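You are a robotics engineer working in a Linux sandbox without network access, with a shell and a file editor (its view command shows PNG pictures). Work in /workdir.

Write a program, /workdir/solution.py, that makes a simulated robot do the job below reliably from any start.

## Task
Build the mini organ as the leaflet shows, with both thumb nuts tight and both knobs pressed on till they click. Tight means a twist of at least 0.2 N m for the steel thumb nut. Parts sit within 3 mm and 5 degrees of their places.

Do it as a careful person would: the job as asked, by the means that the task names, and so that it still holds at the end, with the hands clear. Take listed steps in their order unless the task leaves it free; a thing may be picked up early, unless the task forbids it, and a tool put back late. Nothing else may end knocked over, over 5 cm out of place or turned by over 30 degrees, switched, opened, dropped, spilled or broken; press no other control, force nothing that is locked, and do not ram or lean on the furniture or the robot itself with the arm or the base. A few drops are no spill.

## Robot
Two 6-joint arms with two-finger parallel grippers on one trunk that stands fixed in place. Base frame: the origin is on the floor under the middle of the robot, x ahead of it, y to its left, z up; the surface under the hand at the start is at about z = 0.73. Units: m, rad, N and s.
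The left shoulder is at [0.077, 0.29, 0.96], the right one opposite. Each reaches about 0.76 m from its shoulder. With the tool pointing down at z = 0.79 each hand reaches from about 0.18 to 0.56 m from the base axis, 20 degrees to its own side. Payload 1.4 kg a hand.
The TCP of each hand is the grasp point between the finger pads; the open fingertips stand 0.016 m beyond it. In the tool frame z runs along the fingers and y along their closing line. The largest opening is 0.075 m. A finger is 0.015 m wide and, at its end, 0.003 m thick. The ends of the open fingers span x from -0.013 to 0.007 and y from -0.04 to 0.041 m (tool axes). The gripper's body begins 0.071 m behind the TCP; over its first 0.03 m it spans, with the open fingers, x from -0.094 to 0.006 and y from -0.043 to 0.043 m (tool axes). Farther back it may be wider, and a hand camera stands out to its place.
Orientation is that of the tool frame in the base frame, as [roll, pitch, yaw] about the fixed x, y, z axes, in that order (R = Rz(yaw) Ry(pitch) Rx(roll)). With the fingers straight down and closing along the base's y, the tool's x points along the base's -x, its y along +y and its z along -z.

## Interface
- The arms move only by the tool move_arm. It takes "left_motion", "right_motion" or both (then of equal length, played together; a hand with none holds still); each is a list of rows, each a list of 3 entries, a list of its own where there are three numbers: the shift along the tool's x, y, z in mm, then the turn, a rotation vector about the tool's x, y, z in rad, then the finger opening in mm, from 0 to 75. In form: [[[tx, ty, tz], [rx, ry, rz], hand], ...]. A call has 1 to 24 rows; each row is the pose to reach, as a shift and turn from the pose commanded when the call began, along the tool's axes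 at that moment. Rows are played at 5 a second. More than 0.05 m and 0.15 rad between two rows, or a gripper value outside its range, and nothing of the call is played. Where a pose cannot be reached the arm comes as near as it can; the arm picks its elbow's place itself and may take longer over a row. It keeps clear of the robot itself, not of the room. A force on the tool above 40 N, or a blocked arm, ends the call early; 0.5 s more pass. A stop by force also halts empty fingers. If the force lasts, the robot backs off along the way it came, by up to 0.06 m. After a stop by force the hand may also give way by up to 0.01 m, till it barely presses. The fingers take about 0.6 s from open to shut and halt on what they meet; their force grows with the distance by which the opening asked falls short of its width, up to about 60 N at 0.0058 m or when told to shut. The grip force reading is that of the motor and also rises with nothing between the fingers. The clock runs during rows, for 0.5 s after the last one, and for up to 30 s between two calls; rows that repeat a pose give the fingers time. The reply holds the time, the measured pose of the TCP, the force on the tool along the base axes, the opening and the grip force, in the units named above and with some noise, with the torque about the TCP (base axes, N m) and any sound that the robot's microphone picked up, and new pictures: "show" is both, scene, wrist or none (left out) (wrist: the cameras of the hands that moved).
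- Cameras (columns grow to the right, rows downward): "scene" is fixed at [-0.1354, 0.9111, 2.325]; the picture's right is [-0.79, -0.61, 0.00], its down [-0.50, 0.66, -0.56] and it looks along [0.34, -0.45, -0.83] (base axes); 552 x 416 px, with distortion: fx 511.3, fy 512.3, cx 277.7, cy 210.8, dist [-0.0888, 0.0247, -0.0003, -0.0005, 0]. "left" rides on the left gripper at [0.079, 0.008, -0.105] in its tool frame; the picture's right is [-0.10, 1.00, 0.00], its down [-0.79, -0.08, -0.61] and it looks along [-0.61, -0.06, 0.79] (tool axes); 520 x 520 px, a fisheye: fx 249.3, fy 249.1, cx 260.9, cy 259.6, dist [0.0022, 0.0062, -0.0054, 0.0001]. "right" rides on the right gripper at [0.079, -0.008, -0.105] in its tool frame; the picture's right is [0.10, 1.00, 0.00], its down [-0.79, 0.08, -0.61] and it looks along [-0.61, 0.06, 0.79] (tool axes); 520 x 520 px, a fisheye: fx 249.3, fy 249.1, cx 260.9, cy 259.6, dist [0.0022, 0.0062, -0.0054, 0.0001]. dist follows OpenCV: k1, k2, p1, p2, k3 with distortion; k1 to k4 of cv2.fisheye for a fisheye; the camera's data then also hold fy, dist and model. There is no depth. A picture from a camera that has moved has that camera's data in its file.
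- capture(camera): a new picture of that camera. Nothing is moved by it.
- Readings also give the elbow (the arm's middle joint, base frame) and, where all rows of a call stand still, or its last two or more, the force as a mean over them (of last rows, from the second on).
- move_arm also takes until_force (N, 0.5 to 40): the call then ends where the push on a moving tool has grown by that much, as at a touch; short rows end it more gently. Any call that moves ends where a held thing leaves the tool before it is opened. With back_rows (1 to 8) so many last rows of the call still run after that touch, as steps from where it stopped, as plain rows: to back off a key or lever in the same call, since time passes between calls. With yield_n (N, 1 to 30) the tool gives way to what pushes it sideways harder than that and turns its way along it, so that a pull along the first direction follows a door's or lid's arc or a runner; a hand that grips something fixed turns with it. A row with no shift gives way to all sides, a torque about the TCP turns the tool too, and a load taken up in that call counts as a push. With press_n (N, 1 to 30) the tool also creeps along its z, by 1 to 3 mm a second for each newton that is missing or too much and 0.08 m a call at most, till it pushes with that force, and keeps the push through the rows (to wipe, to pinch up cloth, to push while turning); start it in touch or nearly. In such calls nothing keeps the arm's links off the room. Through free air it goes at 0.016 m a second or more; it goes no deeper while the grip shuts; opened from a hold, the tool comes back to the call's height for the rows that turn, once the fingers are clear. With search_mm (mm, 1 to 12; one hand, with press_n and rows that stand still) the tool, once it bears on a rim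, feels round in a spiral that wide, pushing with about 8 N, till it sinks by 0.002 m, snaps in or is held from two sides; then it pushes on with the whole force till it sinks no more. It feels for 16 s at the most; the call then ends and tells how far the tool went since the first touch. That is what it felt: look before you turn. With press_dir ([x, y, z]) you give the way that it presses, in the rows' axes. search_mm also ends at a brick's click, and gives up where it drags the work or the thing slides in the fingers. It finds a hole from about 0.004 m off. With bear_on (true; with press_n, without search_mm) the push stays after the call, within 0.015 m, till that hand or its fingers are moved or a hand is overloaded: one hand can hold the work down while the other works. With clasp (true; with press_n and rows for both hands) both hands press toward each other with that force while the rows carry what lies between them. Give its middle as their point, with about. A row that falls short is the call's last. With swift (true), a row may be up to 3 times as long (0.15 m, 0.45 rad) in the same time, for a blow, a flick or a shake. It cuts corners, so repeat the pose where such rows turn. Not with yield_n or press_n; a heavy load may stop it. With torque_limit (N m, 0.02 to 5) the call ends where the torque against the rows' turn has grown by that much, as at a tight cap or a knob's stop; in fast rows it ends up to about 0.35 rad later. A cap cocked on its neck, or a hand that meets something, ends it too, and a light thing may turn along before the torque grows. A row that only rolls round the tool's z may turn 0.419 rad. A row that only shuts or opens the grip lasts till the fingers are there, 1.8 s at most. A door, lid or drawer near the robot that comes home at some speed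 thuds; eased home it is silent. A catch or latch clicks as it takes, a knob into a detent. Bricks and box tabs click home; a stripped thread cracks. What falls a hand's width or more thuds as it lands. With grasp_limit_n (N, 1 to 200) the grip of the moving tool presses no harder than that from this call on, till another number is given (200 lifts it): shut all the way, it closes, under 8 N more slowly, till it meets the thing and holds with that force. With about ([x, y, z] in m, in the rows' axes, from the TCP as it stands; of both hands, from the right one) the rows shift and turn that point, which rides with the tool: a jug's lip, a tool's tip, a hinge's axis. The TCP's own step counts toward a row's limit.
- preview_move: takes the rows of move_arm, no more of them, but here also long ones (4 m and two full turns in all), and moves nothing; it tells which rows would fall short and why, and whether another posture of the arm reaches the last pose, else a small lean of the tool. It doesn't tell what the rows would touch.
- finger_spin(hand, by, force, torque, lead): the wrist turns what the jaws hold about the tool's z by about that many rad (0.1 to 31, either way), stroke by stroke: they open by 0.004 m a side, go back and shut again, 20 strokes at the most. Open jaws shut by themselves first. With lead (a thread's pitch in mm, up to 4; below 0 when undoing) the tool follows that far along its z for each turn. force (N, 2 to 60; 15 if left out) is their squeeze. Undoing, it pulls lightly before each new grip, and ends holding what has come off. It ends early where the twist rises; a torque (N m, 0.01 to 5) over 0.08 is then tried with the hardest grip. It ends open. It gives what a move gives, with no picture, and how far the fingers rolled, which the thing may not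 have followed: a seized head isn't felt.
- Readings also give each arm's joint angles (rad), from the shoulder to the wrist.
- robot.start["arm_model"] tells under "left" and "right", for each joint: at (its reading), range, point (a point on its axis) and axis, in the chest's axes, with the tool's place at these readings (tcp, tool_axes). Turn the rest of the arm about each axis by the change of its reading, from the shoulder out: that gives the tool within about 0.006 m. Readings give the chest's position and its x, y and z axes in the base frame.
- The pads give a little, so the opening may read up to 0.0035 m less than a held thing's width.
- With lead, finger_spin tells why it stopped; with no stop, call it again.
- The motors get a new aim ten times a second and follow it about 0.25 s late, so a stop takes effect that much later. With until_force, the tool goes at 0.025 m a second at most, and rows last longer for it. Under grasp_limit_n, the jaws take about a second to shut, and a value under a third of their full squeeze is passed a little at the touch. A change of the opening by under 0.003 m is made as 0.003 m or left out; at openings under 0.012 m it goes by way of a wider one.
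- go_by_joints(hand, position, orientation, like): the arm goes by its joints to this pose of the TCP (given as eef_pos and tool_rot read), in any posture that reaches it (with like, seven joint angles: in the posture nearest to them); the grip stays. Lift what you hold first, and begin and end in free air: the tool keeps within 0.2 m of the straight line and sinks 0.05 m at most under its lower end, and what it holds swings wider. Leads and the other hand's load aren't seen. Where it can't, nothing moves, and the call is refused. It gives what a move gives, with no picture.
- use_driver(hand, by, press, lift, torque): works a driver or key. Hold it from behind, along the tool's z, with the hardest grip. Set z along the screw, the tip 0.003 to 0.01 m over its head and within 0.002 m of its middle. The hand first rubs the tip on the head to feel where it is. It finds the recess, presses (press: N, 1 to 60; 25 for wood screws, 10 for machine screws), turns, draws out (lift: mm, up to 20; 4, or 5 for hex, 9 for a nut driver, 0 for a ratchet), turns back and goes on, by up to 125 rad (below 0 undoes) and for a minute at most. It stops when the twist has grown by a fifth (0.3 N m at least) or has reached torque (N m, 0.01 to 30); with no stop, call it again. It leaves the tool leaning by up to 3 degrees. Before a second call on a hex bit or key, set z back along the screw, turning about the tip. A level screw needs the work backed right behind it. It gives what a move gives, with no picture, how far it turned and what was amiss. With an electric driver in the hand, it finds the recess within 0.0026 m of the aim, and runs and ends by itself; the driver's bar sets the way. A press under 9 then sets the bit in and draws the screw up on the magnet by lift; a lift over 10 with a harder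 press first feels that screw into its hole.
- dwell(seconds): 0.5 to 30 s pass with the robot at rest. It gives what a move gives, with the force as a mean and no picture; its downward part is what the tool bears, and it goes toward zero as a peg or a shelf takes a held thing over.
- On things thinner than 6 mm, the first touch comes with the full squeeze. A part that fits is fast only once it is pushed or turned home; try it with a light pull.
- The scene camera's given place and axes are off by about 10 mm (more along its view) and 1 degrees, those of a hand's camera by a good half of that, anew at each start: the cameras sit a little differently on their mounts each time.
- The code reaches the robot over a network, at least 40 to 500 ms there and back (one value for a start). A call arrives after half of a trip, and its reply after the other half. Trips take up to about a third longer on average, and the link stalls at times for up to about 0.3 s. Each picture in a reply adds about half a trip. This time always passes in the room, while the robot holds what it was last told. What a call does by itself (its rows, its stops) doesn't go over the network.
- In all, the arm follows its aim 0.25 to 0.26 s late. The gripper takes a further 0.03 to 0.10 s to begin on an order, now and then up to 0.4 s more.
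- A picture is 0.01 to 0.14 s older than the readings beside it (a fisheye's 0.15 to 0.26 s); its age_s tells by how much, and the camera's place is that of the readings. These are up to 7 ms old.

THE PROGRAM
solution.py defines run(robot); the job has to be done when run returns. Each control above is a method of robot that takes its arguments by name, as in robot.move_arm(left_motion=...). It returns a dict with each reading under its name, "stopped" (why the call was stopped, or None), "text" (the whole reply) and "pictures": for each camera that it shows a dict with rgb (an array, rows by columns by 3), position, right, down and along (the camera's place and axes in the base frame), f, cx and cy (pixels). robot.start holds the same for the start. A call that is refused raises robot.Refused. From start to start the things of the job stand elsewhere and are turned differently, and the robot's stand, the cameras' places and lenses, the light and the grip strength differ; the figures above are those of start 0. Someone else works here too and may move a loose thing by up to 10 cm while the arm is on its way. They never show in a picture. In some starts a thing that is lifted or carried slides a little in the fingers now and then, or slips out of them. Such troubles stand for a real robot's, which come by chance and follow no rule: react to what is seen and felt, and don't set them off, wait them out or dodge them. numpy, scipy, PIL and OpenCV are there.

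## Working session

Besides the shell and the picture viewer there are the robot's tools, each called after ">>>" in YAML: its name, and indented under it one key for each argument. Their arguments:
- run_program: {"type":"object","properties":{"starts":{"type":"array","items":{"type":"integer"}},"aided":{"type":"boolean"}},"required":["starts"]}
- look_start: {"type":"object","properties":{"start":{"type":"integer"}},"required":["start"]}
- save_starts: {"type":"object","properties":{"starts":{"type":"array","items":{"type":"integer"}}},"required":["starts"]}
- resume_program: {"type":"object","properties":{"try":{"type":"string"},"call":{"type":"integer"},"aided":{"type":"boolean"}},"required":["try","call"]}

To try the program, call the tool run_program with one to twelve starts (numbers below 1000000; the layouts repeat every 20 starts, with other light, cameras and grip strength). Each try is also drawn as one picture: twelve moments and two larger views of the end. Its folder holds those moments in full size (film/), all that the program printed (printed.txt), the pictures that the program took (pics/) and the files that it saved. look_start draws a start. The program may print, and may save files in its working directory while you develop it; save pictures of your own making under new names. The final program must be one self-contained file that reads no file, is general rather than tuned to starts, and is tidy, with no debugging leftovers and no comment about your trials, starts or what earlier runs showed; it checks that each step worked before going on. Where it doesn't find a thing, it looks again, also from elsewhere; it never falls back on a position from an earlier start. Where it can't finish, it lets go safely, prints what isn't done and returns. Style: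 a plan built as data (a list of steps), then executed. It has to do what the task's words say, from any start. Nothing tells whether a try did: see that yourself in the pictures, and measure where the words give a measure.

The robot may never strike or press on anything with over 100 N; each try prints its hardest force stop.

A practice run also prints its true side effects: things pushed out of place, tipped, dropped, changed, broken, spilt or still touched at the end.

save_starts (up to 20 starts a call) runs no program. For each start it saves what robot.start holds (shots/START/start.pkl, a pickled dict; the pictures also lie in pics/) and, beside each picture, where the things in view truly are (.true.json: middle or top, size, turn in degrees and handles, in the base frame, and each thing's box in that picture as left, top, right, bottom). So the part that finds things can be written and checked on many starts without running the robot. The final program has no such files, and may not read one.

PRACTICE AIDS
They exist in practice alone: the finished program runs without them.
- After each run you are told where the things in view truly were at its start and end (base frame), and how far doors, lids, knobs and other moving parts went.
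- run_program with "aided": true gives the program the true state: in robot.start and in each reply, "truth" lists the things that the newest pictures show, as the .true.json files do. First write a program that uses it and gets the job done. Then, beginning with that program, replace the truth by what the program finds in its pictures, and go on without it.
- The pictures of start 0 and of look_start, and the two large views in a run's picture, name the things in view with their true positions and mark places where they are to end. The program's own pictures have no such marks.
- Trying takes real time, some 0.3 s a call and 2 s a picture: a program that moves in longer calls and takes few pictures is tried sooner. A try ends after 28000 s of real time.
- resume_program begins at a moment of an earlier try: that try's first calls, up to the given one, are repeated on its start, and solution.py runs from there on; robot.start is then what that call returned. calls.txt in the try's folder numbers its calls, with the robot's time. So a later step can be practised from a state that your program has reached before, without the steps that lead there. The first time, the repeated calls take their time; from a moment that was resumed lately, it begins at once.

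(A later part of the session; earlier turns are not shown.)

```bash
cd /workdir; ls -la . src dev; wc -l src/*.py; cat src/00_head.py src/10_geometry.py src/20_things.py
```

```text
.:
total 92
drwxr-xr-x  8 agent agent  4096 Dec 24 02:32 .
drwxr-xr-x 22 root  root   4096 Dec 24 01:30 ..
drwxr-xr-x  4 agent agent  4096 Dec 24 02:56 dev
drwxr-xr-x  2 agent agent  4096 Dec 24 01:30 pics
drwxr-xr-x 22 agent agent  4096 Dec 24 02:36 runs
drwxr-xr-x 22 agent agent  4096 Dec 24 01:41 shots
-rw-r--r--  1 agent agent 58705 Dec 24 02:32 solution.py
drwxr-xr-x  2 agent agent  4096 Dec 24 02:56 src
drwxr-xr-x  3 agent agent  4096 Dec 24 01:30 start0

dev:
total 356
drwxr-xr-x 4 agent agent   4096 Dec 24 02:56 .
drwxr-xr-x 8 agent agent   4096 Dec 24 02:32 ..
-rw-r--r-- 1 agent agent   4156 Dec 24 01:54 ba0.py
-rwxr-xr-x 1 agent agent    270 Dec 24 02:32 build.sh
-rw-r--r-- 1 agent agent 215295 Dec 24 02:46 cal.pkl
-rw-r--r-- 1 agent agent   2626 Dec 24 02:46 cal0.py
-rw-r--r-- 1 agent agent   2461 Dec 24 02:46 cal1.py
-rw-r--r-- 1 agent agent   2647 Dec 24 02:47 cal2.py
-rw-r--r-- 1 agent agent   2673 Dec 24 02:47 cal3.py
-rw-r--r-- 1 agent agent   1138 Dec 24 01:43 cam.py
-rw-r--r-- 1 agent agent   1833 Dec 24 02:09 col.py
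-rw-r--r-- 1 agent agent   3243 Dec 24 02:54 core.py
-rw-r--r-- 1 agent agent   6671 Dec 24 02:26 dims.py
-rw-r--r-- 1 agent agent    450 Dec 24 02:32 ed.py
-rw-r--r-- 1 agent agent   2838 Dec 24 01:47 exlib.py
-rw-r--r-- 1 agent agent   1999 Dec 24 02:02 fing.py
-rw-r--r-- 1 agent agent   3786 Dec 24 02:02 fing2.py
-rw-r--r-- 1 agent agent   4738 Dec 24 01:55 fitcase.py
-rw-r--r-- 1 agent agent   3824 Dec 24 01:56 fitcase2.py
-rw-r--r-- 1 agent agent    560 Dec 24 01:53 lg.py
-rw-r--r-- 1 agent agent    561 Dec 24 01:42 mont.py
-rw-r--r-- 1 agent agent   4010 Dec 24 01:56 poses11.pkl
-rw-r--r-- 1 agent agent   4010 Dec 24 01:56 poses11b.pkl
-rw-r--r-- 1 agent agent   3554 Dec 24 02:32 rec.py
-rw-r--r-- 1 agent agent   2856 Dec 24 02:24 t1.py
-rw-r--r-- 1 agent agent   1945 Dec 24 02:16 t2.py
-rw-r--r-- 1 agent agent    458 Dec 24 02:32 t3.py
-rw-r--r-- 1 agent agent   2381 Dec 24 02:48 t4.py
-rw-r--r-- 1 agent agent    993 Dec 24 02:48 t5.py
-rw-r--r-- 1 agent agent   1046 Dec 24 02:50 t6.py
-rw-r--r-- 1 agent agent    598 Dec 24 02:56 t7.py
drwxr-xr-x 2 agent agent   4096 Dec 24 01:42 v
drwxr-xr-x 2 agent agent   4096 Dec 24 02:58 w
-rw-r--r-- 1 agent agent    152 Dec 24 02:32 x1.py

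src:
total 96
drwxr-xr-x 2 agent agent  4096 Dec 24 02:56 .
drwxr-xr-x 8 agent agent  4096 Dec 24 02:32 ..
-rw-r--r-- 1 agent agent   483 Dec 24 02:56 00_head.py
-rw-r--r-- 1 agent agent  7471 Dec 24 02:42 10_geometry.py
-rw-r--r-- 1 agent agent  5250 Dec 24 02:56 20_things.py
-rw-r--r-- 1 agent agent 14183 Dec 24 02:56 30_view.py
-rw-r--r-- 1 agent agent 10160 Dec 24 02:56 40_belief.py
-rw-r--r-- 1 agent agent 16096 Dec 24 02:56 50_scene.py
-rw-r--r-- 1 agent agent  6821 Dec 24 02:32 60_motion.py
-rw-r--r-- 1 agent agent 10731 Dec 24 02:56 70_grasps.py
-rw-r--r-- 1 agent agent  1914 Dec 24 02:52 80_worker.py
   15 src/00_head.py
  200 src/10_geometry.py
  108 src/20_things.py
  265 src/30_view.py
  204 src/40_belief.py
  292 src/50_scene.py
  131 src/60_motion.py
  171 src/70_grasps.py
   51 src/80_worker.py
 1437 total
"""Builds the mini organ with two arms, guided by the cameras on the hands.

All lengths are millimetres and all angles radians. The frame of the case, which every fitted part
shares, has x away from the player, y to the left and z up.
"""
import itertools
from collections import Counter, namedtuple
from functools import lru_cache

import cv2
import numpy as np
from scipy.linalg import block_diag
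from scipy.spatial import ConvexHull
from scipy.spatial.transform import Rotation

# ---------------------------------------------------------------- poses (4 x 4 matrices, millimetres)

DEG = np.pi / 180
UP = np.array([0., 0., 1.])


def rot(vector):
    return cv2.Rodrigues(np.array(vector, float))[0]


def rotvec(matrix):
    return Rotation.from_matrix(matrix[:3, :3]).as_rotvec()


def pose(place=(0, 0, 0), axes=None):
    out = np.eye(4)
    out[:3, 3] = place
    if axes is not None:
        out[:3, :3] = axes[:3, :3]
    return out


def shift(x=0., y=0., z=0.):
    return pose((x, y, z))


def turn(x=0., y=0., z=0.):
    return pose(axes=rot((x, y, z)))


def inverse(frame):
    return pose(-frame[:3, :3].T @ frame[:3, 3], frame[:3, :3].T)


def apply(frame, points):
    return np.asarray(points, float) @ frame[:3, :3].T + frame[:3, 3]


def nudged(frame, step):
    """The frame after a shift and turn (six numbers) along its own axes."""
    return frame @ pose(step[:3], rot(step[3:]))


def offset(frame, other):
    """The shift and turn, along the frame's own axes, that lead to the other frame."""
    between = inverse(frame) @ other
    return np.r_[between[:3, 3], rotvec(between)]


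def blend(frame, other, share):
    return nudged(frame, offset(frame, other) * share)


def unit(vectors):
    vectors = np.asarray(vectors, float)
    return vectors / (np.linalg.norm(vectors, axis=-1, keepdims=True) + 1e-12)


def length(vector):
    return float(np.linalg.norm(vector))


def wrapped(angle):
    return (angle + np.pi) % (2 * np.pi) - np.pi


def heading(frame):
    return float(np.arctan2(frame[1, 0], frame[0, 0]))


def lean(frame):
    return float(np.arccos(np.clip(frame[2, 2], -1, 1)))


def flat(x, y, z, yaw):
    return shift(x, y, z) @ turn(z=yaw)


def pointing(yaw, pitch):
    """The tool's axes with its fingers down, leaning forward by the pitch, and its camera looking along the yaw."""
    return turn(z=yaw) @ turn(y=np.pi - pitch)


def carrier(frame):
    """The 6 x 6 matrix that takes a small shift and turn from the frame's axes to the outer ones."""
    axes = frame[:3, :3]
    return np.block([[axes, np.cross(frame[:3, 3], axes.T).T], [np.zeros((3, 3)), axes]])


def spread(shifts, turns):
    """Standard deviations of a pose, given in millimetres and degrees."""
    return np.r_[np.broadcast_to(shifts, 3), np.broadcast_to(turns, 3) * DEG]


# ---------------------------------------------------------------- shapes

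class Solid:
    """A convex piece of a thing: its planes, and its edges with the normals on both sides."""

    def __init__(self, corners, paint, traced=True):
        self.corners = np.array(corners, float)
        self.paint, self.traced = paint, traced
        hull = ConvexHull(self.corners)
        self.planes = np.unique(np.round(hull.equations, 5), axis=0)
        self.edges = []
        for i, others in enumerate(hull.neighbors):
            for j in others[others > i]:
                first, second = hull.equations[i, :3], hull.equations[j, :3]
                if first @ second < 0.9999:
                    ends = sorted(set(hull.simplices[i]) & set(hull.simplices[j]))
                    self.edges.append((*self.corners[ends], first, second))

    def distance(self, points):
        """How far the points lie outside, at least; below zero inside."""
        return (self.planes[:, :3] @ points.T + self.planes[:, 3:]).max(0)

    def entry(self, eye, points, swell):
        """The share of the way from the eye to each point at which the swollen solid is met."""
        at_eye = self.planes[:, :3] @ eye + self.planes[:, 3] - swell
        rate = self.planes[:, :3] @ (points - eye).T + 1e-12
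        share = -at_eye[:, None] / rate
        enter = np.where(rate < 0, share, 0).max(0)
        leave = np.where(rate > 0, share, np.inf).min(0)
        return np.where(enter < leave, enter, np.inf)

    def edge_samples(self, spacing):
        """Rows of a point on an edge, the edge's direction and the two normals."""
        start, end, first, second = np.array(self.edges).transpose(1, 0, 2)
        counts = np.round(np.linalg.norm(end - start, axis=1) / spacing).clip(1).astype(int)
        edge = np.repeat(np.arange(len(counts)), counts)
        share = np.concatenate([(np.arange(count) + 0.5) / count for count in counts])[:, None]
        return np.c_[start[edge] + share * (end - start)[edge], unit(end - start)[edge], first[edge], second[edge]]


def box(xs, ys, zs, paint, traced=True):
    return Solid(list(itertools.product(xs, ys, zs)), paint, traced)


def post(x, y, rings, paint, sides=20, traced=True):
    """An upright round solid, given by rings of (height, radius)."""
    angles = np.arange(sides) * 2 * np.pi / sides
    wider = 1 + (np.pi / sides) ** 2 / 3
    return Solid([(x + wider * r * np.cos(a), y + wider * r * np.sin(a), z)
                  for z, r in rings for a in angles], paint, traced)


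def hole(x, y, z, radius):
    """The mouth of a hole in a top face."""
    return post(x, y, [(z - 0.4, radius), (z + 0.01, radius)], 'hole', 8)


class Shape:
    """A thing made of convex solids, with sample points along its edges."""

    def __init__(self, solids, spacing=3.):
        self.solids = solids
        self.corners = np.vstack([solid.corners for solid in solids])
        self.low, self.high = self.corners.min(0), self.corners.max(0)
        self.middle, self.radius = (self.low + self.high) / 2, length(self.high - self.low) / 2
        self.bounds = box(*zip(self.low, self.high), None)
        self.paints = np.array([solid.paint for solid in solids] + ['air'], object)
        samples = [self.creases(solid, solid.edge_samples(spacing)) for solid in solids]
        self.owner = np.repeat(np.arange(len(solids)), [len(rows) for rows in samples])
        self.points, self.along, self.first, self.second = np.split(np.vstack(samples), 4, axis=1)
        self.traced = np.array([solid.traced for solid in solids])[self.owner]
        self.sharp = (self.first * self.second).sum(1) < 0.75

    def creases(self, solid, rows):
        """The rows without those where another solid of the same paint carries a face on beyond the edge."""
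        for other in self.solids:
            if other is not solid and other.paint == solid.paint:
                for side in (0.2, -0.2):
                    rows = rows[other.distance(rows[:, :3] + side * unit(rows[:, 6:9] - rows[:, 9:])) > 0]
        return rows

    def distance(self, points):
        return np.min([solid.distance(points) for solid in self.solids], axis=0)

    def entries(self, eye, points, swell=0.):
        return np.array([solid.entry(eye, points, swell) for solid in self.solids])

    def hides(self, eye, points, swell):
        hidden = self.bounds.entry(eye, points, swell) < 1
        if hidden.any():
            hidden[hidden] = self.entries(eye, points[hidden], swell).min(0) < 1
        return hidden

    def paints_seen(self, eye, points):
        """The paint that each line of sight meets first, or 'air'."""
        entries = self.entries(eye, points)
        return self.paints[np.where(np.isfinite(entries.min(0)), entries.argmin(0), -1)]

    def edges_seen(self, eye):
        """The numbers of the samples that show from the eye."""
        sight = eye - self.points
        one, two = (sight * self.first).sum(1) > 0, (sight * self.second).sum(1) > 0
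        index = np.flatnonzero(self.traced & ((one != two) | (one & two & self.sharp)))
        return index[~self.hides(eye, self.points[index], -0.1)]


# ---------------------------------------------------------------- the things of the job

MAT_TOP, MAT_THICKNESS = 738., 8.
KEY_PITCH = 23.5
WHITE_PLACES = [82.25 - KEY_PITCH * number for number in range(8)]
BLACK_PLACES = [70.5, 47., 0., -23.5, -47.]
STUD_X, STUD_Y = 61.2, 106.
SHAFT_X, SHAFT_Y = 72., 35.

# How far the tail of each white key is cut back on the left and on the right.
TAIL_CUTS = {'C/F key': (0, 5.7), 'D/G/A key': (5.7, 5.7), 'E/B key': (5.7, 0), 'high C key': (0, 0)}


def case_shape():
    across = (-94.5, 94.5)
    solids = [box((-92, 92), across, (4.5, 12), 'orange'), box((37, 51), across, (12, 20), 'felt'),
              box((-92, -86), across, (12, 24), 'red'), box((86, 92), across, (12, 42.6), None),
              box((-70, 70), (-90, 90), (0, 4.5), None, False)]
    for side in (1, -1):
        cheek = (side * 94.5, side * 117.7)
        solids += [box((31, 92), cheek, (4.5, 42.8), 'brown'), box((-91.8, 31), cheek, (4.5, 34.5), 'brown'),
                   post(STUD_X, side * STUD_Y, [(42.8, 2.8), (62, 2.8)], None, 8),
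                   post(SHAFT_X, side * 66, [(12, 5), (15, 5)], None, 8)]
        solids += [box((x - 1.5, x + 1.5), (side * 70.4, side * 94.5), (12, 15), None) for x in (-38.3, -19.7)]
    return Shape(solids, 4.)


def pin_rows():
    return [box((x - 1.7, x + 1.7), ys, (12, top), None) for x, ys, top in ((44, (-84, 84), 41), (-10, (-49, 72), 30), (-66, (-84, 84), 30))]


def white_key_shape(left, right):
    return Shape([box((-70, -25.2), (-11.15, 11.15), (0, 16), 'white'),
                  box((-25.2, 70), (right - 11.15, 11.15 - left), (0, 16), 'white'), hole(58.1, 0, 16, 2.05)])


def black_key_shape():
    cap = [(x, y, z) for x, z in ((-46.5, 16), (20.5, 16), (-41.1, 26.8), (20.5, 26.8)) for y in (5.1, -5.1)]
    return Shape([box((-46.5, 46.5), (-5.1, 5.1), (0, 16), 'black'), Solid(cap, 'black'), hole(34.7, 0, 16, 2)], 2.)


def board_shape():
    solids = [box((-11, 11), (-75, 75), (0, 1.3), 'green'), box((-6.8, 6.8), (-11.9, 11.9), (1.3, 14), 'black')]
    for y in (SHAFT_Y, -SHAFT_Y):
        solids += [box((-8, 8), (y - 8, y + 8), (1.3, 23), None), post(0, y, [(23, 2.9), (49.5, 2.9)], None, 8)]
    return Shape(solids)


def cover_shape():
    holes = [hole(x, side * y, 12, radius) for x, y, radius in ((0, STUD_Y, 3.3), (11, SHAFT_Y, 4.1)) for side in (1, -1)]
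    return Shape([box((-29.2, 29.3), (-117.8, 117.8), (0, 12), 'red')] + holes, 4.)


def nut_shape():
    """Only its top is traced, since its flanks mirror whatever lies around."""
    return Shape([post(0, 0, [(0, 6), (3, 6)], None, 8, False), post(0, 0, [(3, 12), (13.95, 12)], None, 16, False),
                  post(0, 0, [(13.95, 12.1), (14, 12.1)], 'grey', 32), hole(0, 0, 14, 3.05)])


@lru_cache(maxsize=None)
def finger_shape(gap, side):
    """Both fingers and the rack that drives one of them, in the tool's frame."""
    levels = ((16, 6.5, -5.6, -0.1, 2.65), (-9.5, 6, -28.4, 0.7, 7.4), (-50, 6.1, -66.4, 3.45, 23.8), (-59.3, 6.1, -66.4, 3.45, 23.8))
    solids = [Solid([(x, sign * (gap / 2 + y), level[0]) for level in pair for x in level[1:3] for y in level[3:]], 'finger')
              for sign in (1, -1) for pair in zip(levels, levels[1:])]
    solids += [box((-30, 6.1), (side * (gap / 2 - 33.5), side * (gap / 2 + 24)), (-71, -60), None, False),
               box((-70, -22), (-46, 46), (-100, -60), None, False)]
    return Shape(solids, 2.)


@lru_cache(maxsize=None)
def gripper_shape(gap):
    """All of a hand that could run into something: fingers, body and camera."""
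    return Shape(finger_shape(gap, 1).solids[:6] + [box((-95, 7), (-50, 50), (-150, -60), None),
                                                    box((58, 100), (-28, 28), (-126, -86), None)], 4.)


SHAPES = {
    'case': case_shape(),
    'board': board_shape(),
    'strip': Shape([box((-6.9, 6.9), (-92.5, 92.5), (0, 6), 'blue')]),
    **{kind: white_key_shape(*cuts) for kind, cuts in TAIL_CUTS.items()},
    'black key': black_key_shape(),
    'cover': cover_shape(),
    'nut': nut_shape(),
    'knob': Shape([post(0, 0, [(0, 10.75), (15.8, 10.75)], 'white', 32), post(0, 0, [(15.4, 7.7), (15.81, 7.7)], 'grey')]),
}
OBSTACLES = {**SHAPES, 'case': Shape(SHAPES['case'].solids + pin_rows(), 4.)}
WHITE_KEYS = tuple(TAIL_CUTS)
ROUND = ('nut', 'knob')

PARTS = Counter({'board': 1, 'strip': 1, 'C/F key': 2, 'D/G/A key': 3, 'E/B key': 2, 'high C key': 1, 'black key': 5,
                 'cover': 1, 'nut': 2, 'knob': 2})

# How things are first noticed: the kinds that look alike, a paint, the heights at which it shows, the x and y
# ranges that it fills, how far outside of these the ground should show, and how much of it.
Patch = namedtuple('Patch', 'kinds paint heights xs ys margin ground')
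PATCHES = [
    Patch(('case',), 'orange', (12,), (-84, 35), (-92, 92), 35, 0),
    Patch(('cover',), 'red', (2, 12), (-28, 28), (-116, 116), 8, 0.4),
    Patch(WHITE_KEYS, 'pale', (5, 16), (-68, 68), (-4, 4), 13, 0.55),
    Patch(('strip',), 'blue', (6,), (-5, 5), (-90, 90), 9, 0.5),
    Patch(('board',), 'green', (1,), (-9, 9), (-73, 73), 7, 0.4),
    Patch(('black key',), 'black', (22,), (-44, 44), (-3, 3), 10, 0.5),
    Patch(ROUND, 'pale', (12,), (-6, 6), (-6, 6), 12, 0.65),
]
```

```bash
cd /workdir; cat src/30_view.py src/40_belief.py
```

```text
# ---------------------------------------------------------------- pictures

# Each paint: the two ends of its range of tints (log of red and of blue over green, less the mat's), the
# width of that range, and its lowest and highest brightness (log, less that of the mat nearby).
PAINTS = {
    'mat': ((0, 0), (0.02, 0.01), 0.035, -0.4, 0.5),
    'table': ((0.27, -0.1), (0.38, -0.18), 0.035, -1., 1.),
    'seam': ((0.1, -0.03), (0.22, -0.08), 0.035, -1., 0.4),
    'brown': ((0.45, -0.04), (0.54, -0.17), 0.035, -1.5, 0.5),
    'orange': ((0.6, -0.27), (0.65, -0.48), 0.045, -1.5, 0.7),
    'felt': ((0.6, 0.1), (0.75, 0.1), 0.06, -1.5, 0.5),
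    'red': ((0.9, 0.08), (1.35, 0.03), 0.08, -1.5, 0.3),
    'green': ((-0.22, -0.15), (-0.6, -0.35), 0.05, -1., 0.5),
    'blue': ((0.1, 0.27), (0.14, 0.24), 0.035, -0.4, 1.),
    'white': ((0.19, 0.02), (0.26, 0.08), 0.035, 0., 1.5),
    'steel': ((0.2, 0.15), (0.23, 0.18), 0.035, 0., 1.5),
    'black': ((0.1, 0.07), (0.26, 0.18), 0.04, -2., -0.1),
}
PICTURE_RIM = 272


class Balance:
    """A camera's colour cast, as the tint of the mat in the picture that has shown most of it."""

    def __init__(self):
        self.tint, self.share = np.float32([-0.22, -0.15]), 0.01

    def correct(self, red, blue):
        tints, tint = np.c_[red[::4, ::4].ravel(), blue[::4, ::4].ravel()], self.tint
        for width in (0.12, 0.08, 0.05):
            near = np.linalg.norm(tints - tint, axis=1) < width
            tint = np.median(tints[near], axis=0) if near.any() else tint
        if near.mean() > self.share and tint[0] < -0.14:
            self.tint, self.share = tint, near.mean()
        return red - self.tint[0], blue - self.tint[1]


class View:
    """One picture of a hand's fisheye camera, with its edges and the chance of each paint at each pixel."""

    def __init__(self, picture, balance):
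        self.lens, self.balance = picture, balance
        rgb = picture['rgb'].astype(np.float32)
        self.grey = rgb.mean(2)
        smooth = cv2.GaussianBlur(2.5 * rgb - 1.5 * self.grey[..., None], (0, 0), 0.6)
        self.slopes = [cv2.Sobel(smooth, -1, *order, scale=1 / 8) for order in ((1, 0), (0, 1))]
        self.grain = float(np.median(np.linalg.norm(self.slopes[0][40:300:3, 100:420:3], axis=2)))
        self.chances = self.paint_chances(cv2.GaussianBlur(rgb, (0, 0), 1.) + 8)

    def paint_chances(self, rgb):
        red, green, blue = cv2.split(np.log(rgb))
        red, blue = self.balance.correct(red - green, blue - green)
        mat = (red ** 2 + blue ** 2 < 0.07 ** 2) & (rgb[..., 1] > 30)
        usual = np.median(green[mat][::7]) if mat.mean() > 0.015 else np.float32(4.3)
        sums = cv2.resize(np.dstack([mat * (green - usual), mat]), None, fx=1 / 8, fy=1 / 8, interpolation=cv2.INTER_AREA)
        sums = cv2.GaussianBlur(sums, (0, 0), 2.5)
        bright = green - usual - cv2.resize(sums[..., 0] / (sums[..., 1] + 0.02), green.shape[::-1])
        noise = (0.6 * self.grain / rgb[..., 1]) ** 2
        chances = {}
        for paint, ((red0, blue0), (red1, blue1), width, darkest, brightest) in PAINTS.items():
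            u, v, du, dv = red - red0, blue - blue0, red1 - red0, blue1 - blue0
            share = ((u * du + v * dv) / (du * du + dv * dv)).clip(0, 1)
            away = ((u - share * du) ** 2 + (v - share * dv) ** 2) / (width ** 2 + noise)
            away += ((bright - bright.clip(darkest, brightest)) / 0.2) ** 2
            chances[paint] = np.square(np.square(1 / (1 + away / 8)))
        total = sum(chances.values()) + 0.02
        chances = {paint: chance / total for paint, chance in chances.items()}
        chances['grey'] = chances['black'] + chances['steel'] + chances['white']
        chances['finger'] = chances['grey'] * (green < usual + 0.15)
        chances['black'] += chances['steel'] * (bright < 0.25) + chances['mat'] * (-2 * bright - 0.3).clip(0, 0.6)
        chances['felt'] += chances['red']
        chances['pale'] = chances['white'] * (bright > 0.3) + chances['steel'] * (bright > -0.1)
        chances['white'] += chances['steel'] * (bright > 0.45)
        chances['ground'] = chances['mat'] + chances['seam'] + chances['table'] + chances['brown']
        chances['brown'] += (chances['orange'] + chances['table']) / 2
        return chances

    def project(self, points):
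        """The pixels of points that are given in the camera's frame."""
        off_axis = np.hypot(points[..., 0], points[..., 1]) + 1e-9
        angle = np.arctan2(off_axis, points[..., 2]).clip(0, 1.6)
        scale = angle * np.polyval([*self.lens['dist'][::-1], 1], angle * angle) / off_axis
        return np.stack([self.lens['cx'] + self.lens['f'] * scale * points[..., 0],
                         self.lens['cy'] + self.lens['fy'] * scale * points[..., 1]], -1)

    def holds(self, pixels):
        inside = ((pixels > 4) & (pixels < np.array(self.grey.shape[::-1]) - 5)).all(-1)
        return inside & (np.linalg.norm(pixels - (self.lens['cx'], self.lens['cy']), axis=-1) < PICTURE_RIM)

    @staticmethod
    def read(image, pixels, method=cv2.INTER_LINEAR):
        """The image's values at a table of pixels."""
        return cv2.remap(image, pixels.astype(np.float32), None, method)

    def edges_near(self, pixels, normals, reach):
        """For each search line, where edges cross it and how clear they are (0 to 1), at every half pixel."""
        steps = np.arange(-reach - 0.5, reach + 0.6, 0.5)
        lines = pixels[:, None] + normals[:, None] * steps[:, None]
        along_u, along_v = (self.read(slope, lines, cv2.INTER_CUBIC) for slope in self.slopes)
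        u, v = normals.T[:, :, None, None].astype(np.float32)
        across = np.linalg.norm(along_u * u + along_v * v, axis=2)
        askew = np.linalg.norm(along_u * v - along_v * u, axis=2)[:, 1:-1]
        before, here, after = across[:, :-2], across[:, 1:-1], across[:, 2:]
        strength = (here - askew - self.grain).clip(0) * ((here > before) & (here >= after))
        clear = strength / (strength + 1 + self.grain) * np.sqrt(here / (here.max(1, keepdims=True) + 1e-6))
        places = steps[1:-1] + (0.25 * (before - after) / np.minimum(before - 2 * here + after, -1e-6)).clip(-0.5, 0.5)
        return places, clear


class Match:
    """A shape laid over a picture and moved till it fits. Poses are given in the camera's frame.

    `doubt` is the covariance of the expected pose, and `covers` lists the shapes and poses that may hide it.
    """

    MOST_SAMPLES = 400

    def __init__(self, view, shape, expected, doubt, covers):
        self.view, self.shape, self.expected, self.doubt = view, shape, expected, doubt
        sight = unit(apply(expected, shape.middle))
        self.covers = [(other, inverse(frame)) for other, frame in covers
                       if length(np.cross(apply(frame, other.middle), sight)) < shape.radius + other.radius]
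        self.pose, self.firmness = expected, np.linalg.inv(doubt)
        self.random = np.random.default_rng(0)
        self.edges = self.paint = self.clear = self.holes = 0.
        self.information = np.zeros((6, 6))
        self.pick_samples()

    @property
    def eye(self):
        return inverse(self.pose)[:3, 3]

    @property
    def step(self):
        return offset(self.expected, self.pose)

    @property
    def surprise(self):
        return float(np.sqrt(self.step @ self.firmness @ self.step))

    @property
    def score(self):
        return self.edges + 0.5 * self.paint + 0.5 * self.clear + 0.15 * self.holes

    @property
    def detail(self):
        """How good a view this is: near, steep and unhindered."""
        return self.shown ** 2 * np.sqrt(abs(unit(self.eye)[2])) / max(length(self.eye), 170)

    @property
    def ends(self):
        """How well the worse end of a long shape was found."""
        across, place = abs(self.shape.along[self.index, 0]) < 0.5, self.shape.points[self.index, 0] / self.shape.high[0]
        return min(self.hits[end].sum() / (end.sum() + 1) for end in (across & (place > 0.8), across & (place < -0.8)))

    def in_sight(self, points):
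        points = apply(self.pose, points)
        seen = self.view.holds(self.view.project(points))
        for shape, back in self.covers:
            seen[seen] = ~shape.hides(back[:3, 3], apply(back, points[seen]), 0.5)
        return seen

    def pick_samples(self):
        index = self.shape.edges_seen(self.eye)
        seen = self.in_sight(self.shape.points[index])
        self.shown, self.index = seen.mean(), index[seen]
        if len(self.index) > self.MOST_SAMPLES:
            self.index = self.index[np.linspace(0, len(self.index) - 1, self.MOST_SAMPLES).astype(int)]
        self.visible = len(self.index) >= 16 and self.shown > 0.12

    def motion(self, points):
        """The pixels of the points, and how these move with each of the six numbers of the pose."""
        seen = apply(self.pose, points)
        pixels = self.view.project(seen)
        shifts = (self.view.project(seen[:, None] + 0.01 * self.pose[:3, :3].T) - pixels[:, None]).transpose(0, 2, 1) / 0.01
        return pixels, np.concatenate([shifts, np.cross(points[:, None], shifts)], axis=2)

    def search_lines(self):
        pixels, motion = self.motion(self.shape.points[self.index])
        along = unit(np.einsum('nij,nj->ni', motion[..., :3], self.shape.along[self.index]))
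        normals = along[:, ::-1] * (-1, 1)
        return pixels, normals, np.einsum('ni,nij->nj', normals, motion)

    def probes(self, nearest, farthest):
        """Points so many pixels to both sides of the edges: (points, paint, whether it should show there)."""
        points = self.shape.points[self.index]
        sight = points - self.eye
        aside = unit(np.cross(sight, self.shape.along[self.index])) * np.linalg.norm(sight, axis=1)[:, None]
        aside *= self.random.uniform(nearest, farthest, (len(points), 1)) / self.view.lens['f']
        points = np.vstack([points + aside, points - aside])
        met = self.shape.paints_seen(self.eye, points)
        paints = np.where(met == 'air', np.tile(self.shape.paints[self.shape.owner[self.index]], 2), met)
        keep = np.array([paint in self.view.chances for paint in paints]) & self.in_sight(points)
        return points[keep], paints[keep], met[keep] != 'air'

    def agreement(self, pixels, paints, inside):
        """How well each probe agrees with the picture, for a table of pixels with a column for each."""
        chance = np.zeros(pixels.shape[:2], np.float32)
        for paint in set(paints):
            chance[:, paints == paint] = self.view.read(self.view.chances[paint], pixels[:, paints == paint])
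        return np.where(inside, chance, 1 - chance)

    def fit_paint(self, blur, share):
        """A random search for the pose at which the paints agree best."""
        points, paints, inside = self.probes(1, min(2 + blur, 8))
        if len(points) < 12:
            return
        few = self.random.permutation(len(points))[:150]
        pixels, motion = self.motion(points[few])
        start = self.step
        mean, doubt = np.zeros(6), self.doubt * 1.5 * share
        for _ in range(4 + int(np.log2(blur))):
            steps = self.random.multivariate_normal(mean, doubt, 250, method='cholesky')
            moved = pixels + (steps @ motion.reshape(-1, 6).T).reshape(len(steps), -1, 2)
            score = self.agreement(moved, paints[few], inside[few]).mean(1)
            score -= 0.002 * ((start + steps) @ self.firmness * (start + steps)).sum(1)
            best = steps[np.argsort(score)[-20:]]
            mean, doubt = best[-8:].mean(0), 0.85 * np.cov(best.T) + 0.15 * doubt
        self.pose = nudged(self.pose, mean)
        self.pick_samples()

    def fit_edges(self, reach):
        """Moves the shape onto the edges that lie within so many pixels."""
        pixels, normals, motion = self.search_lines()
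        places, clear = self.view.edges_near(pixels, normals, reach)
        rows, start, step = np.arange(len(pixels)), self.step, np.zeros(6)
        for width in reach * np.array([0.6, 0.45, 0.35, 0.3]):
            weights = clear / (1 + ((places - (motion @ step)[:, None]) / width) ** 2) ** 2
            best = weights.argmax(1)
            weighted = motion.T * weights[rows, best] * min(1, 40 / len(rows)) / (width / 2) ** 2
            self.information = weighted @ motion
            step = np.linalg.solve(self.information + self.firmness, weighted @ places[rows, best] - self.firmness @ start)
        self.hits = ((clear / 0.5).clip(0, 1) * np.exp(-(places - (motion @ step)[:, None]) ** 2 / 1.3)).max(1)
        self.edges = float(self.hits.mean())
        self.pose = nudged(self.pose, step)

    def hole_darkness(self):
        """How plainly (0 to 1) the holes are darker than their rims; a half if none is in sight."""
        found = []
        for solid in self.shape.solids:
            middle = solid.corners.mean(0)
            if solid.paint == 'hole' and unit(self.eye - middle)[2] > 0.2 and self.in_sight([middle])[0]:
                points = np.vstack([middle, middle + 1.8 * (solid.corners - middle)])
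                greys = self.view.read(self.view.grey, self.view.project(apply(self.pose, points))[None])[0]
                found.append(np.clip(4 - 4 * greys[0] / (np.median(greys[1:]) + 1), 0, 1))
        return np.mean(found) if found else 0.5

    def fit(self):
        if self.visible:
            motion = self.search_lines()[2]
            blur = float(np.sqrt(np.percentile((motion @ self.doubt * motion).sum(1), 90)))
            for share, least in ((1, 1.5), (0.6, 12), (0.4, 16)):
                if blur > least and self.visible:
                    self.fit_paint(blur * share, share)
        if self.visible:
            for reach in (5, 3, 2, 2):
                self.fit_edges(reach)
            points, paints, inside = self.probes(1.5, 4)
            if inside.any():
                agreed = self.agreement(self.view.project(apply(self.pose, points))[None], paints, inside)[0]
                self.paint, self.clear = agreed[inside].mean(), agreed[~inside].sum() / max(1, (~inside).sum())
            self.holes = self.hole_darkness()
        return self


# ---------------------------------------------------------------- the arms' joints

class Chain:
    """The six joints of one arm: a yaw, three pitches, a sideways tilt and a roll."""

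    USED = [0, 1, 3, 4, 5, 6]

    def __init__(self, start, name):
        model = start['arm_model'][name]
        chest = pose(np.array(start['chest position']) * 1000, Rotation.from_matrix(np.array(start['chest axes']).T).as_matrix())
        self.home = np.array(model['at'])[self.USED]
        self.limits = np.array(model['range'])[self.USED]
        self.points = apply(chest, np.array(model['point'])[self.USED] * 1000)
        self.axes = unit(np.array(model['axis'])[self.USED] @ chest[:3, :3].T)
        self.tool = chest @ pose(np.array(model['tcp']) * 1000, Rotation.from_matrix(np.array(model['tool_axes']).T).as_matrix())
        self.centre = self.points[5] + self.axes[5] * ((self.points[4] - self.points[5]) @ self.axes[5])

    def forward(self, joints):
        """The tool's pose, and for each joint a point on its axis and the axis."""
        frame, points, axes = np.eye(4), [], []
        for point, axis, angle in zip(self.points, self.axes, joints - self.home):
            points.append(apply(frame, point))
            axes.append(frame[:3, :3] @ axis)
            turned = rot(axis * angle)
            frame = frame @ pose(point - turned @ point, turned)
        return frame @ self.tool, np.array(points), np.array(axes)

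    def solve(self, tools):
        """The joint angles for a stack of tool poses, with the elbow up, or straight if they are too far."""
        def angle_about(axis, start, end):
            return np.arctan2(np.cross(start, end) @ axis, (start * end).sum(-1) - (start @ axis) * (end @ axis))

        def turned(axis, angles, vectors):
            return Rotation.from_rotvec(np.outer(angles, axis)).apply(vectors)

        moves = np.reshape(tools, (-1, 4, 4)) @ inverse(self.tool)
        base, shoulder, elbow, wrist, centre = *self.points[:4], self.centre
        yaw, pitch, _, _, tilt, roll = self.axes
        centres = moves[:, :3, :3] @ centre + moves[:, :3, 3]
        swing = angle_about(yaw, centre - base, centres - base)
        rolls = turned(yaw, -swing, moves[:, :3, :3] @ roll)
        tilts = unit(np.cross(pitch, rolls)) * np.sign(np.cross(pitch, roll) @ tilt)
        bend = angle_about(pitch, tilt, tilts)
        span = turned(yaw, -swing, centres - base) + base - turned(pitch, bend, centre - wrist) - shoulder
        upper, lower = elbow - shoulder, wrist - elbow
        cosine = ((span * span).sum(1) - upper @ upper - lower @ lower) / (2 * length(upper) * length(lower))
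        folded = angle_about(pitch, upper, lower)
        fold = np.sign(folded) * np.arccos(cosine.clip(-1, 1)) - folded
        lift = angle_about(pitch, upper + turned(pitch, fold, lower), span)
        sway = angle_about(tilt, roll, turned(pitch, -bend, rolls))
        twist = angle_about(roll, np.einsum('nji,nj->ni', moves[:, :3, :3], turned(yaw, swing, tilts)), tilt)
        return wrapped(self.home + np.c_[swing, lift, fold, bend - lift - fold, sway, twist])


# ---------------------------------------------------------------- what is known, and how well

class Belief:
    """A Kalman filter over the errors of both arms and the poses of all things."""

    def __init__(self):
        self.doubt, self.members = np.zeros((0, 0)), []

    def enrol(self, member, deviations):
        member.slot = slice(len(self.doubt), len(self.doubt) + len(deviations))
        self.doubt = block_diag(self.doubt, np.diag(deviations ** 2))
        self.members.append(member)

    def dismiss(self, member):
        size = member.slot.stop - member.slot.start
        self.doubt = np.delete(np.delete(self.doubt, member.slot, 0), member.slot, 1)
        for later in self.members[self.members.index(member) + 1:]:
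            later.slot = slice(later.slot.start - size, later.slot.stop - size)
        self.members.remove(member)

    def loosen(self, member, deviations, kept=1.):
        """Adds doubt to a member, and keeps only a share of what was known about it."""
        self.doubt[:, member.slot] *= kept
        self.doubt.T[:, member.slot] *= kept
        self.doubt[member.slot, member.slot] += np.diag(deviations ** 2)

    def widened(self, member, columns):
        matrix = np.zeros((6, len(self.doubt)))
        matrix[:, member.slot] = columns
        return matrix

    def learn(self, link, match, deviations):
        """Takes in a match; the link tells how its pose depends on all the errors."""
        doubt = link @ self.doubt @ link.T + np.diag(deviations ** 2)
        firmness = np.linalg.inv(doubt)
        left = np.linalg.inv(firmness + match.information)
        gain = self.doubt @ link.T @ firmness
        self.update(gain @ left @ (match.firmness + match.information) @ match.step, gain @ (doubt - left) @ gain.T)

    def observe(self, link, surplus, deviations):
        """Takes in that some linked figures are greater than believed by a surplus."""
        gain = self.doubt @ link.T @ np.linalg.inv(link @ self.doubt @ link.T + np.diag(deviations ** 2))
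        self.update(gain @ surplus, gain @ link @ self.doubt)

    def update(self, steps, relief):
        self.doubt = (self.doubt - relief + (self.doubt - relief).T) / 2
        for member in self.members:
            member.correct(steps[member.slot])


class Thing:
    """A thing of the job. Its pose is kept in the frame of what carries it: a hand, the case or nothing."""

    def __init__(self, belief, kind, frame, deviations):
        self.belief, self.kind, self.local, self.parent = belief, kind, frame, None
        self.best_view = 0.
        belief.enrol(self, deviations)

    @property
    def shape(self):
        return SHAPES[self.kind]

    @property
    def pose(self):
        return self.parent.pose @ self.local if self.parent else self.local

    def correct(self, step):
        self.local = nudged(self.local, step)

    def sway(self):
        """How its pose in the room depends on all the errors."""
        return self.belief.widened(self, carrier(self.pose)) + (self.parent.sway() if self.parent else 0)

    def pass_to(self, parent, local, deviations):
        self.parent, self.local = parent, local
        self.belief.loosen(self, deviations, 0.)


class Hand:
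    """Where a hand and its camera truly are: the readings, corrected by what the pictures have taught."""

    BASE, ZERO, SAG, GEAR, LASH, PLAY, FLANGE, MOUNT = (slice(6 * n, 6 * n + 6) for n in range(8))
    ERRORS = np.r_[spread((20, 2, 2), (0.1, 0.8, 0.35)), np.array([0.3, 0.6, 0.5, 2.6, 1.4, 2.1]) * DEG,
                   np.array([0.01, 0.3, 1.1, 0.9, 0.5, 0.2]) * DEG, np.full(6, 0.002), np.full(6, 0.1 * DEG),
                   np.full(6, 0.1 * DEG), spread((0.7, 0.7, 2), 0.4), spread((3.5, 3.5, 6.5), 0.5)]

    def __init__(self, belief, start, name):
        self.belief, self.name, self.side = belief, name, 1 if name == 'left' else -1
        self.chain, self.balance, self.finger_views = Chain(start, name), Balance(), 0
        self.errors = np.zeros(len(self.ERRORS))
        belief.enrol(self, self.ERRORS)
        self.joints, self.slack = self.chain.home, np.zeros(6)
        self.take_readings(start)
        belief.observe((carrier(inverse(self.pose)) @ self.sway())[:3], np.zeros(3), np.array([2., 4., 4.]))
        picture = start['pictures'][name]
        axes = Rotation.from_matrix(np.array([picture['right'], picture['down'], picture['along']]).T).as_matrix()
        self.given_mount = inverse(self.reading) @ pose(np.array(picture['position']) * 1000, axes)

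    def take_readings(self, reply):
        axes = Rotation.from_euler('xyz', reply[self.name + '_tool_rot']).as_matrix()
        self.reading = pose(np.array(reply[self.name + '_eef_pos']) * 1000, axes)
        self.gap = reply[self.name + '_finger_gap'] * 1000
        joints = np.array(reply[self.name + '_joint angles'])[Chain.USED]
        self.slack = (self.slack + (joints - self.joints) / (0.15 * DEG)).clip(-1, 1)
        kept = np.ones(len(self.errors))
        kept[self.PLAY] = np.exp(-length(joints - self.joints) / 0.3)
        self.errors *= kept
        self.belief.loosen(self, self.ERRORS * np.sqrt(1 - kept ** 2), kept)
        self.joints = joints
        self.correct(0)

    def bending(self, joints):
        """What each kind of joint error adds to the joint angles, for each unit of it."""
        tool, points, axes = self.chain.forward(joints)
        masses = np.vstack([points[2:4], apply(tool, (-44, 0, -110))])
        weights = np.array([[1, 1, 1], [0.4, 0.3, 0.5], [0, 0.4, 0.7], [0, 0, 2], [0, 0, 2], [0, 0, 2]])
        load = (np.cross(axes[:, None], masses - points[:, None])[..., 2] * weights).sum(1) / 300
        return np.array([np.ones(6), load, joints - self.chain.home, self.slack, np.ones(6)])

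    def corrected(self, reading, joints):
        """The true pose of the tool for a reading."""
        true = joints + (self.bending(joints) * self.errors[self.ZERO.start:self.PLAY.stop].reshape(-1, 6)).sum(0)
        bent = self.chain.forward(true)[0] @ inverse(self.chain.forward(joints)[0])
        return nudged(nudged(np.eye(4), self.errors[self.BASE]) @ bent @ reading, self.errors[self.FLANGE])

    def correct(self, step):
        self.errors += step
        self.pose = self.corrected(self.reading, self.joints)

    @property
    def mount(self):
        return nudged(self.given_mount, self.errors[self.MOUNT])

    @property
    def camera(self):
        return self.pose @ self.mount

    def sway(self):
        """How the tool's pose in the room depends on all the errors."""
        _, points, axes = self.chain.forward(self.joints)
        twists = np.c_[np.cross(points, axes), axes].T
        columns = [np.eye(6), *(twists * row for row in self.bending(self.joints)), carrier(self.pose), np.zeros((6, 6))]
        return self.belief.widened(self, np.hstack(columns))

    def camera_sway(self):
        columns = np.zeros((6, len(self.errors)))
        columns[:, self.MOUNT] = carrier(self.camera)
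        return self.sway() + self.belief.widened(self, columns)
```

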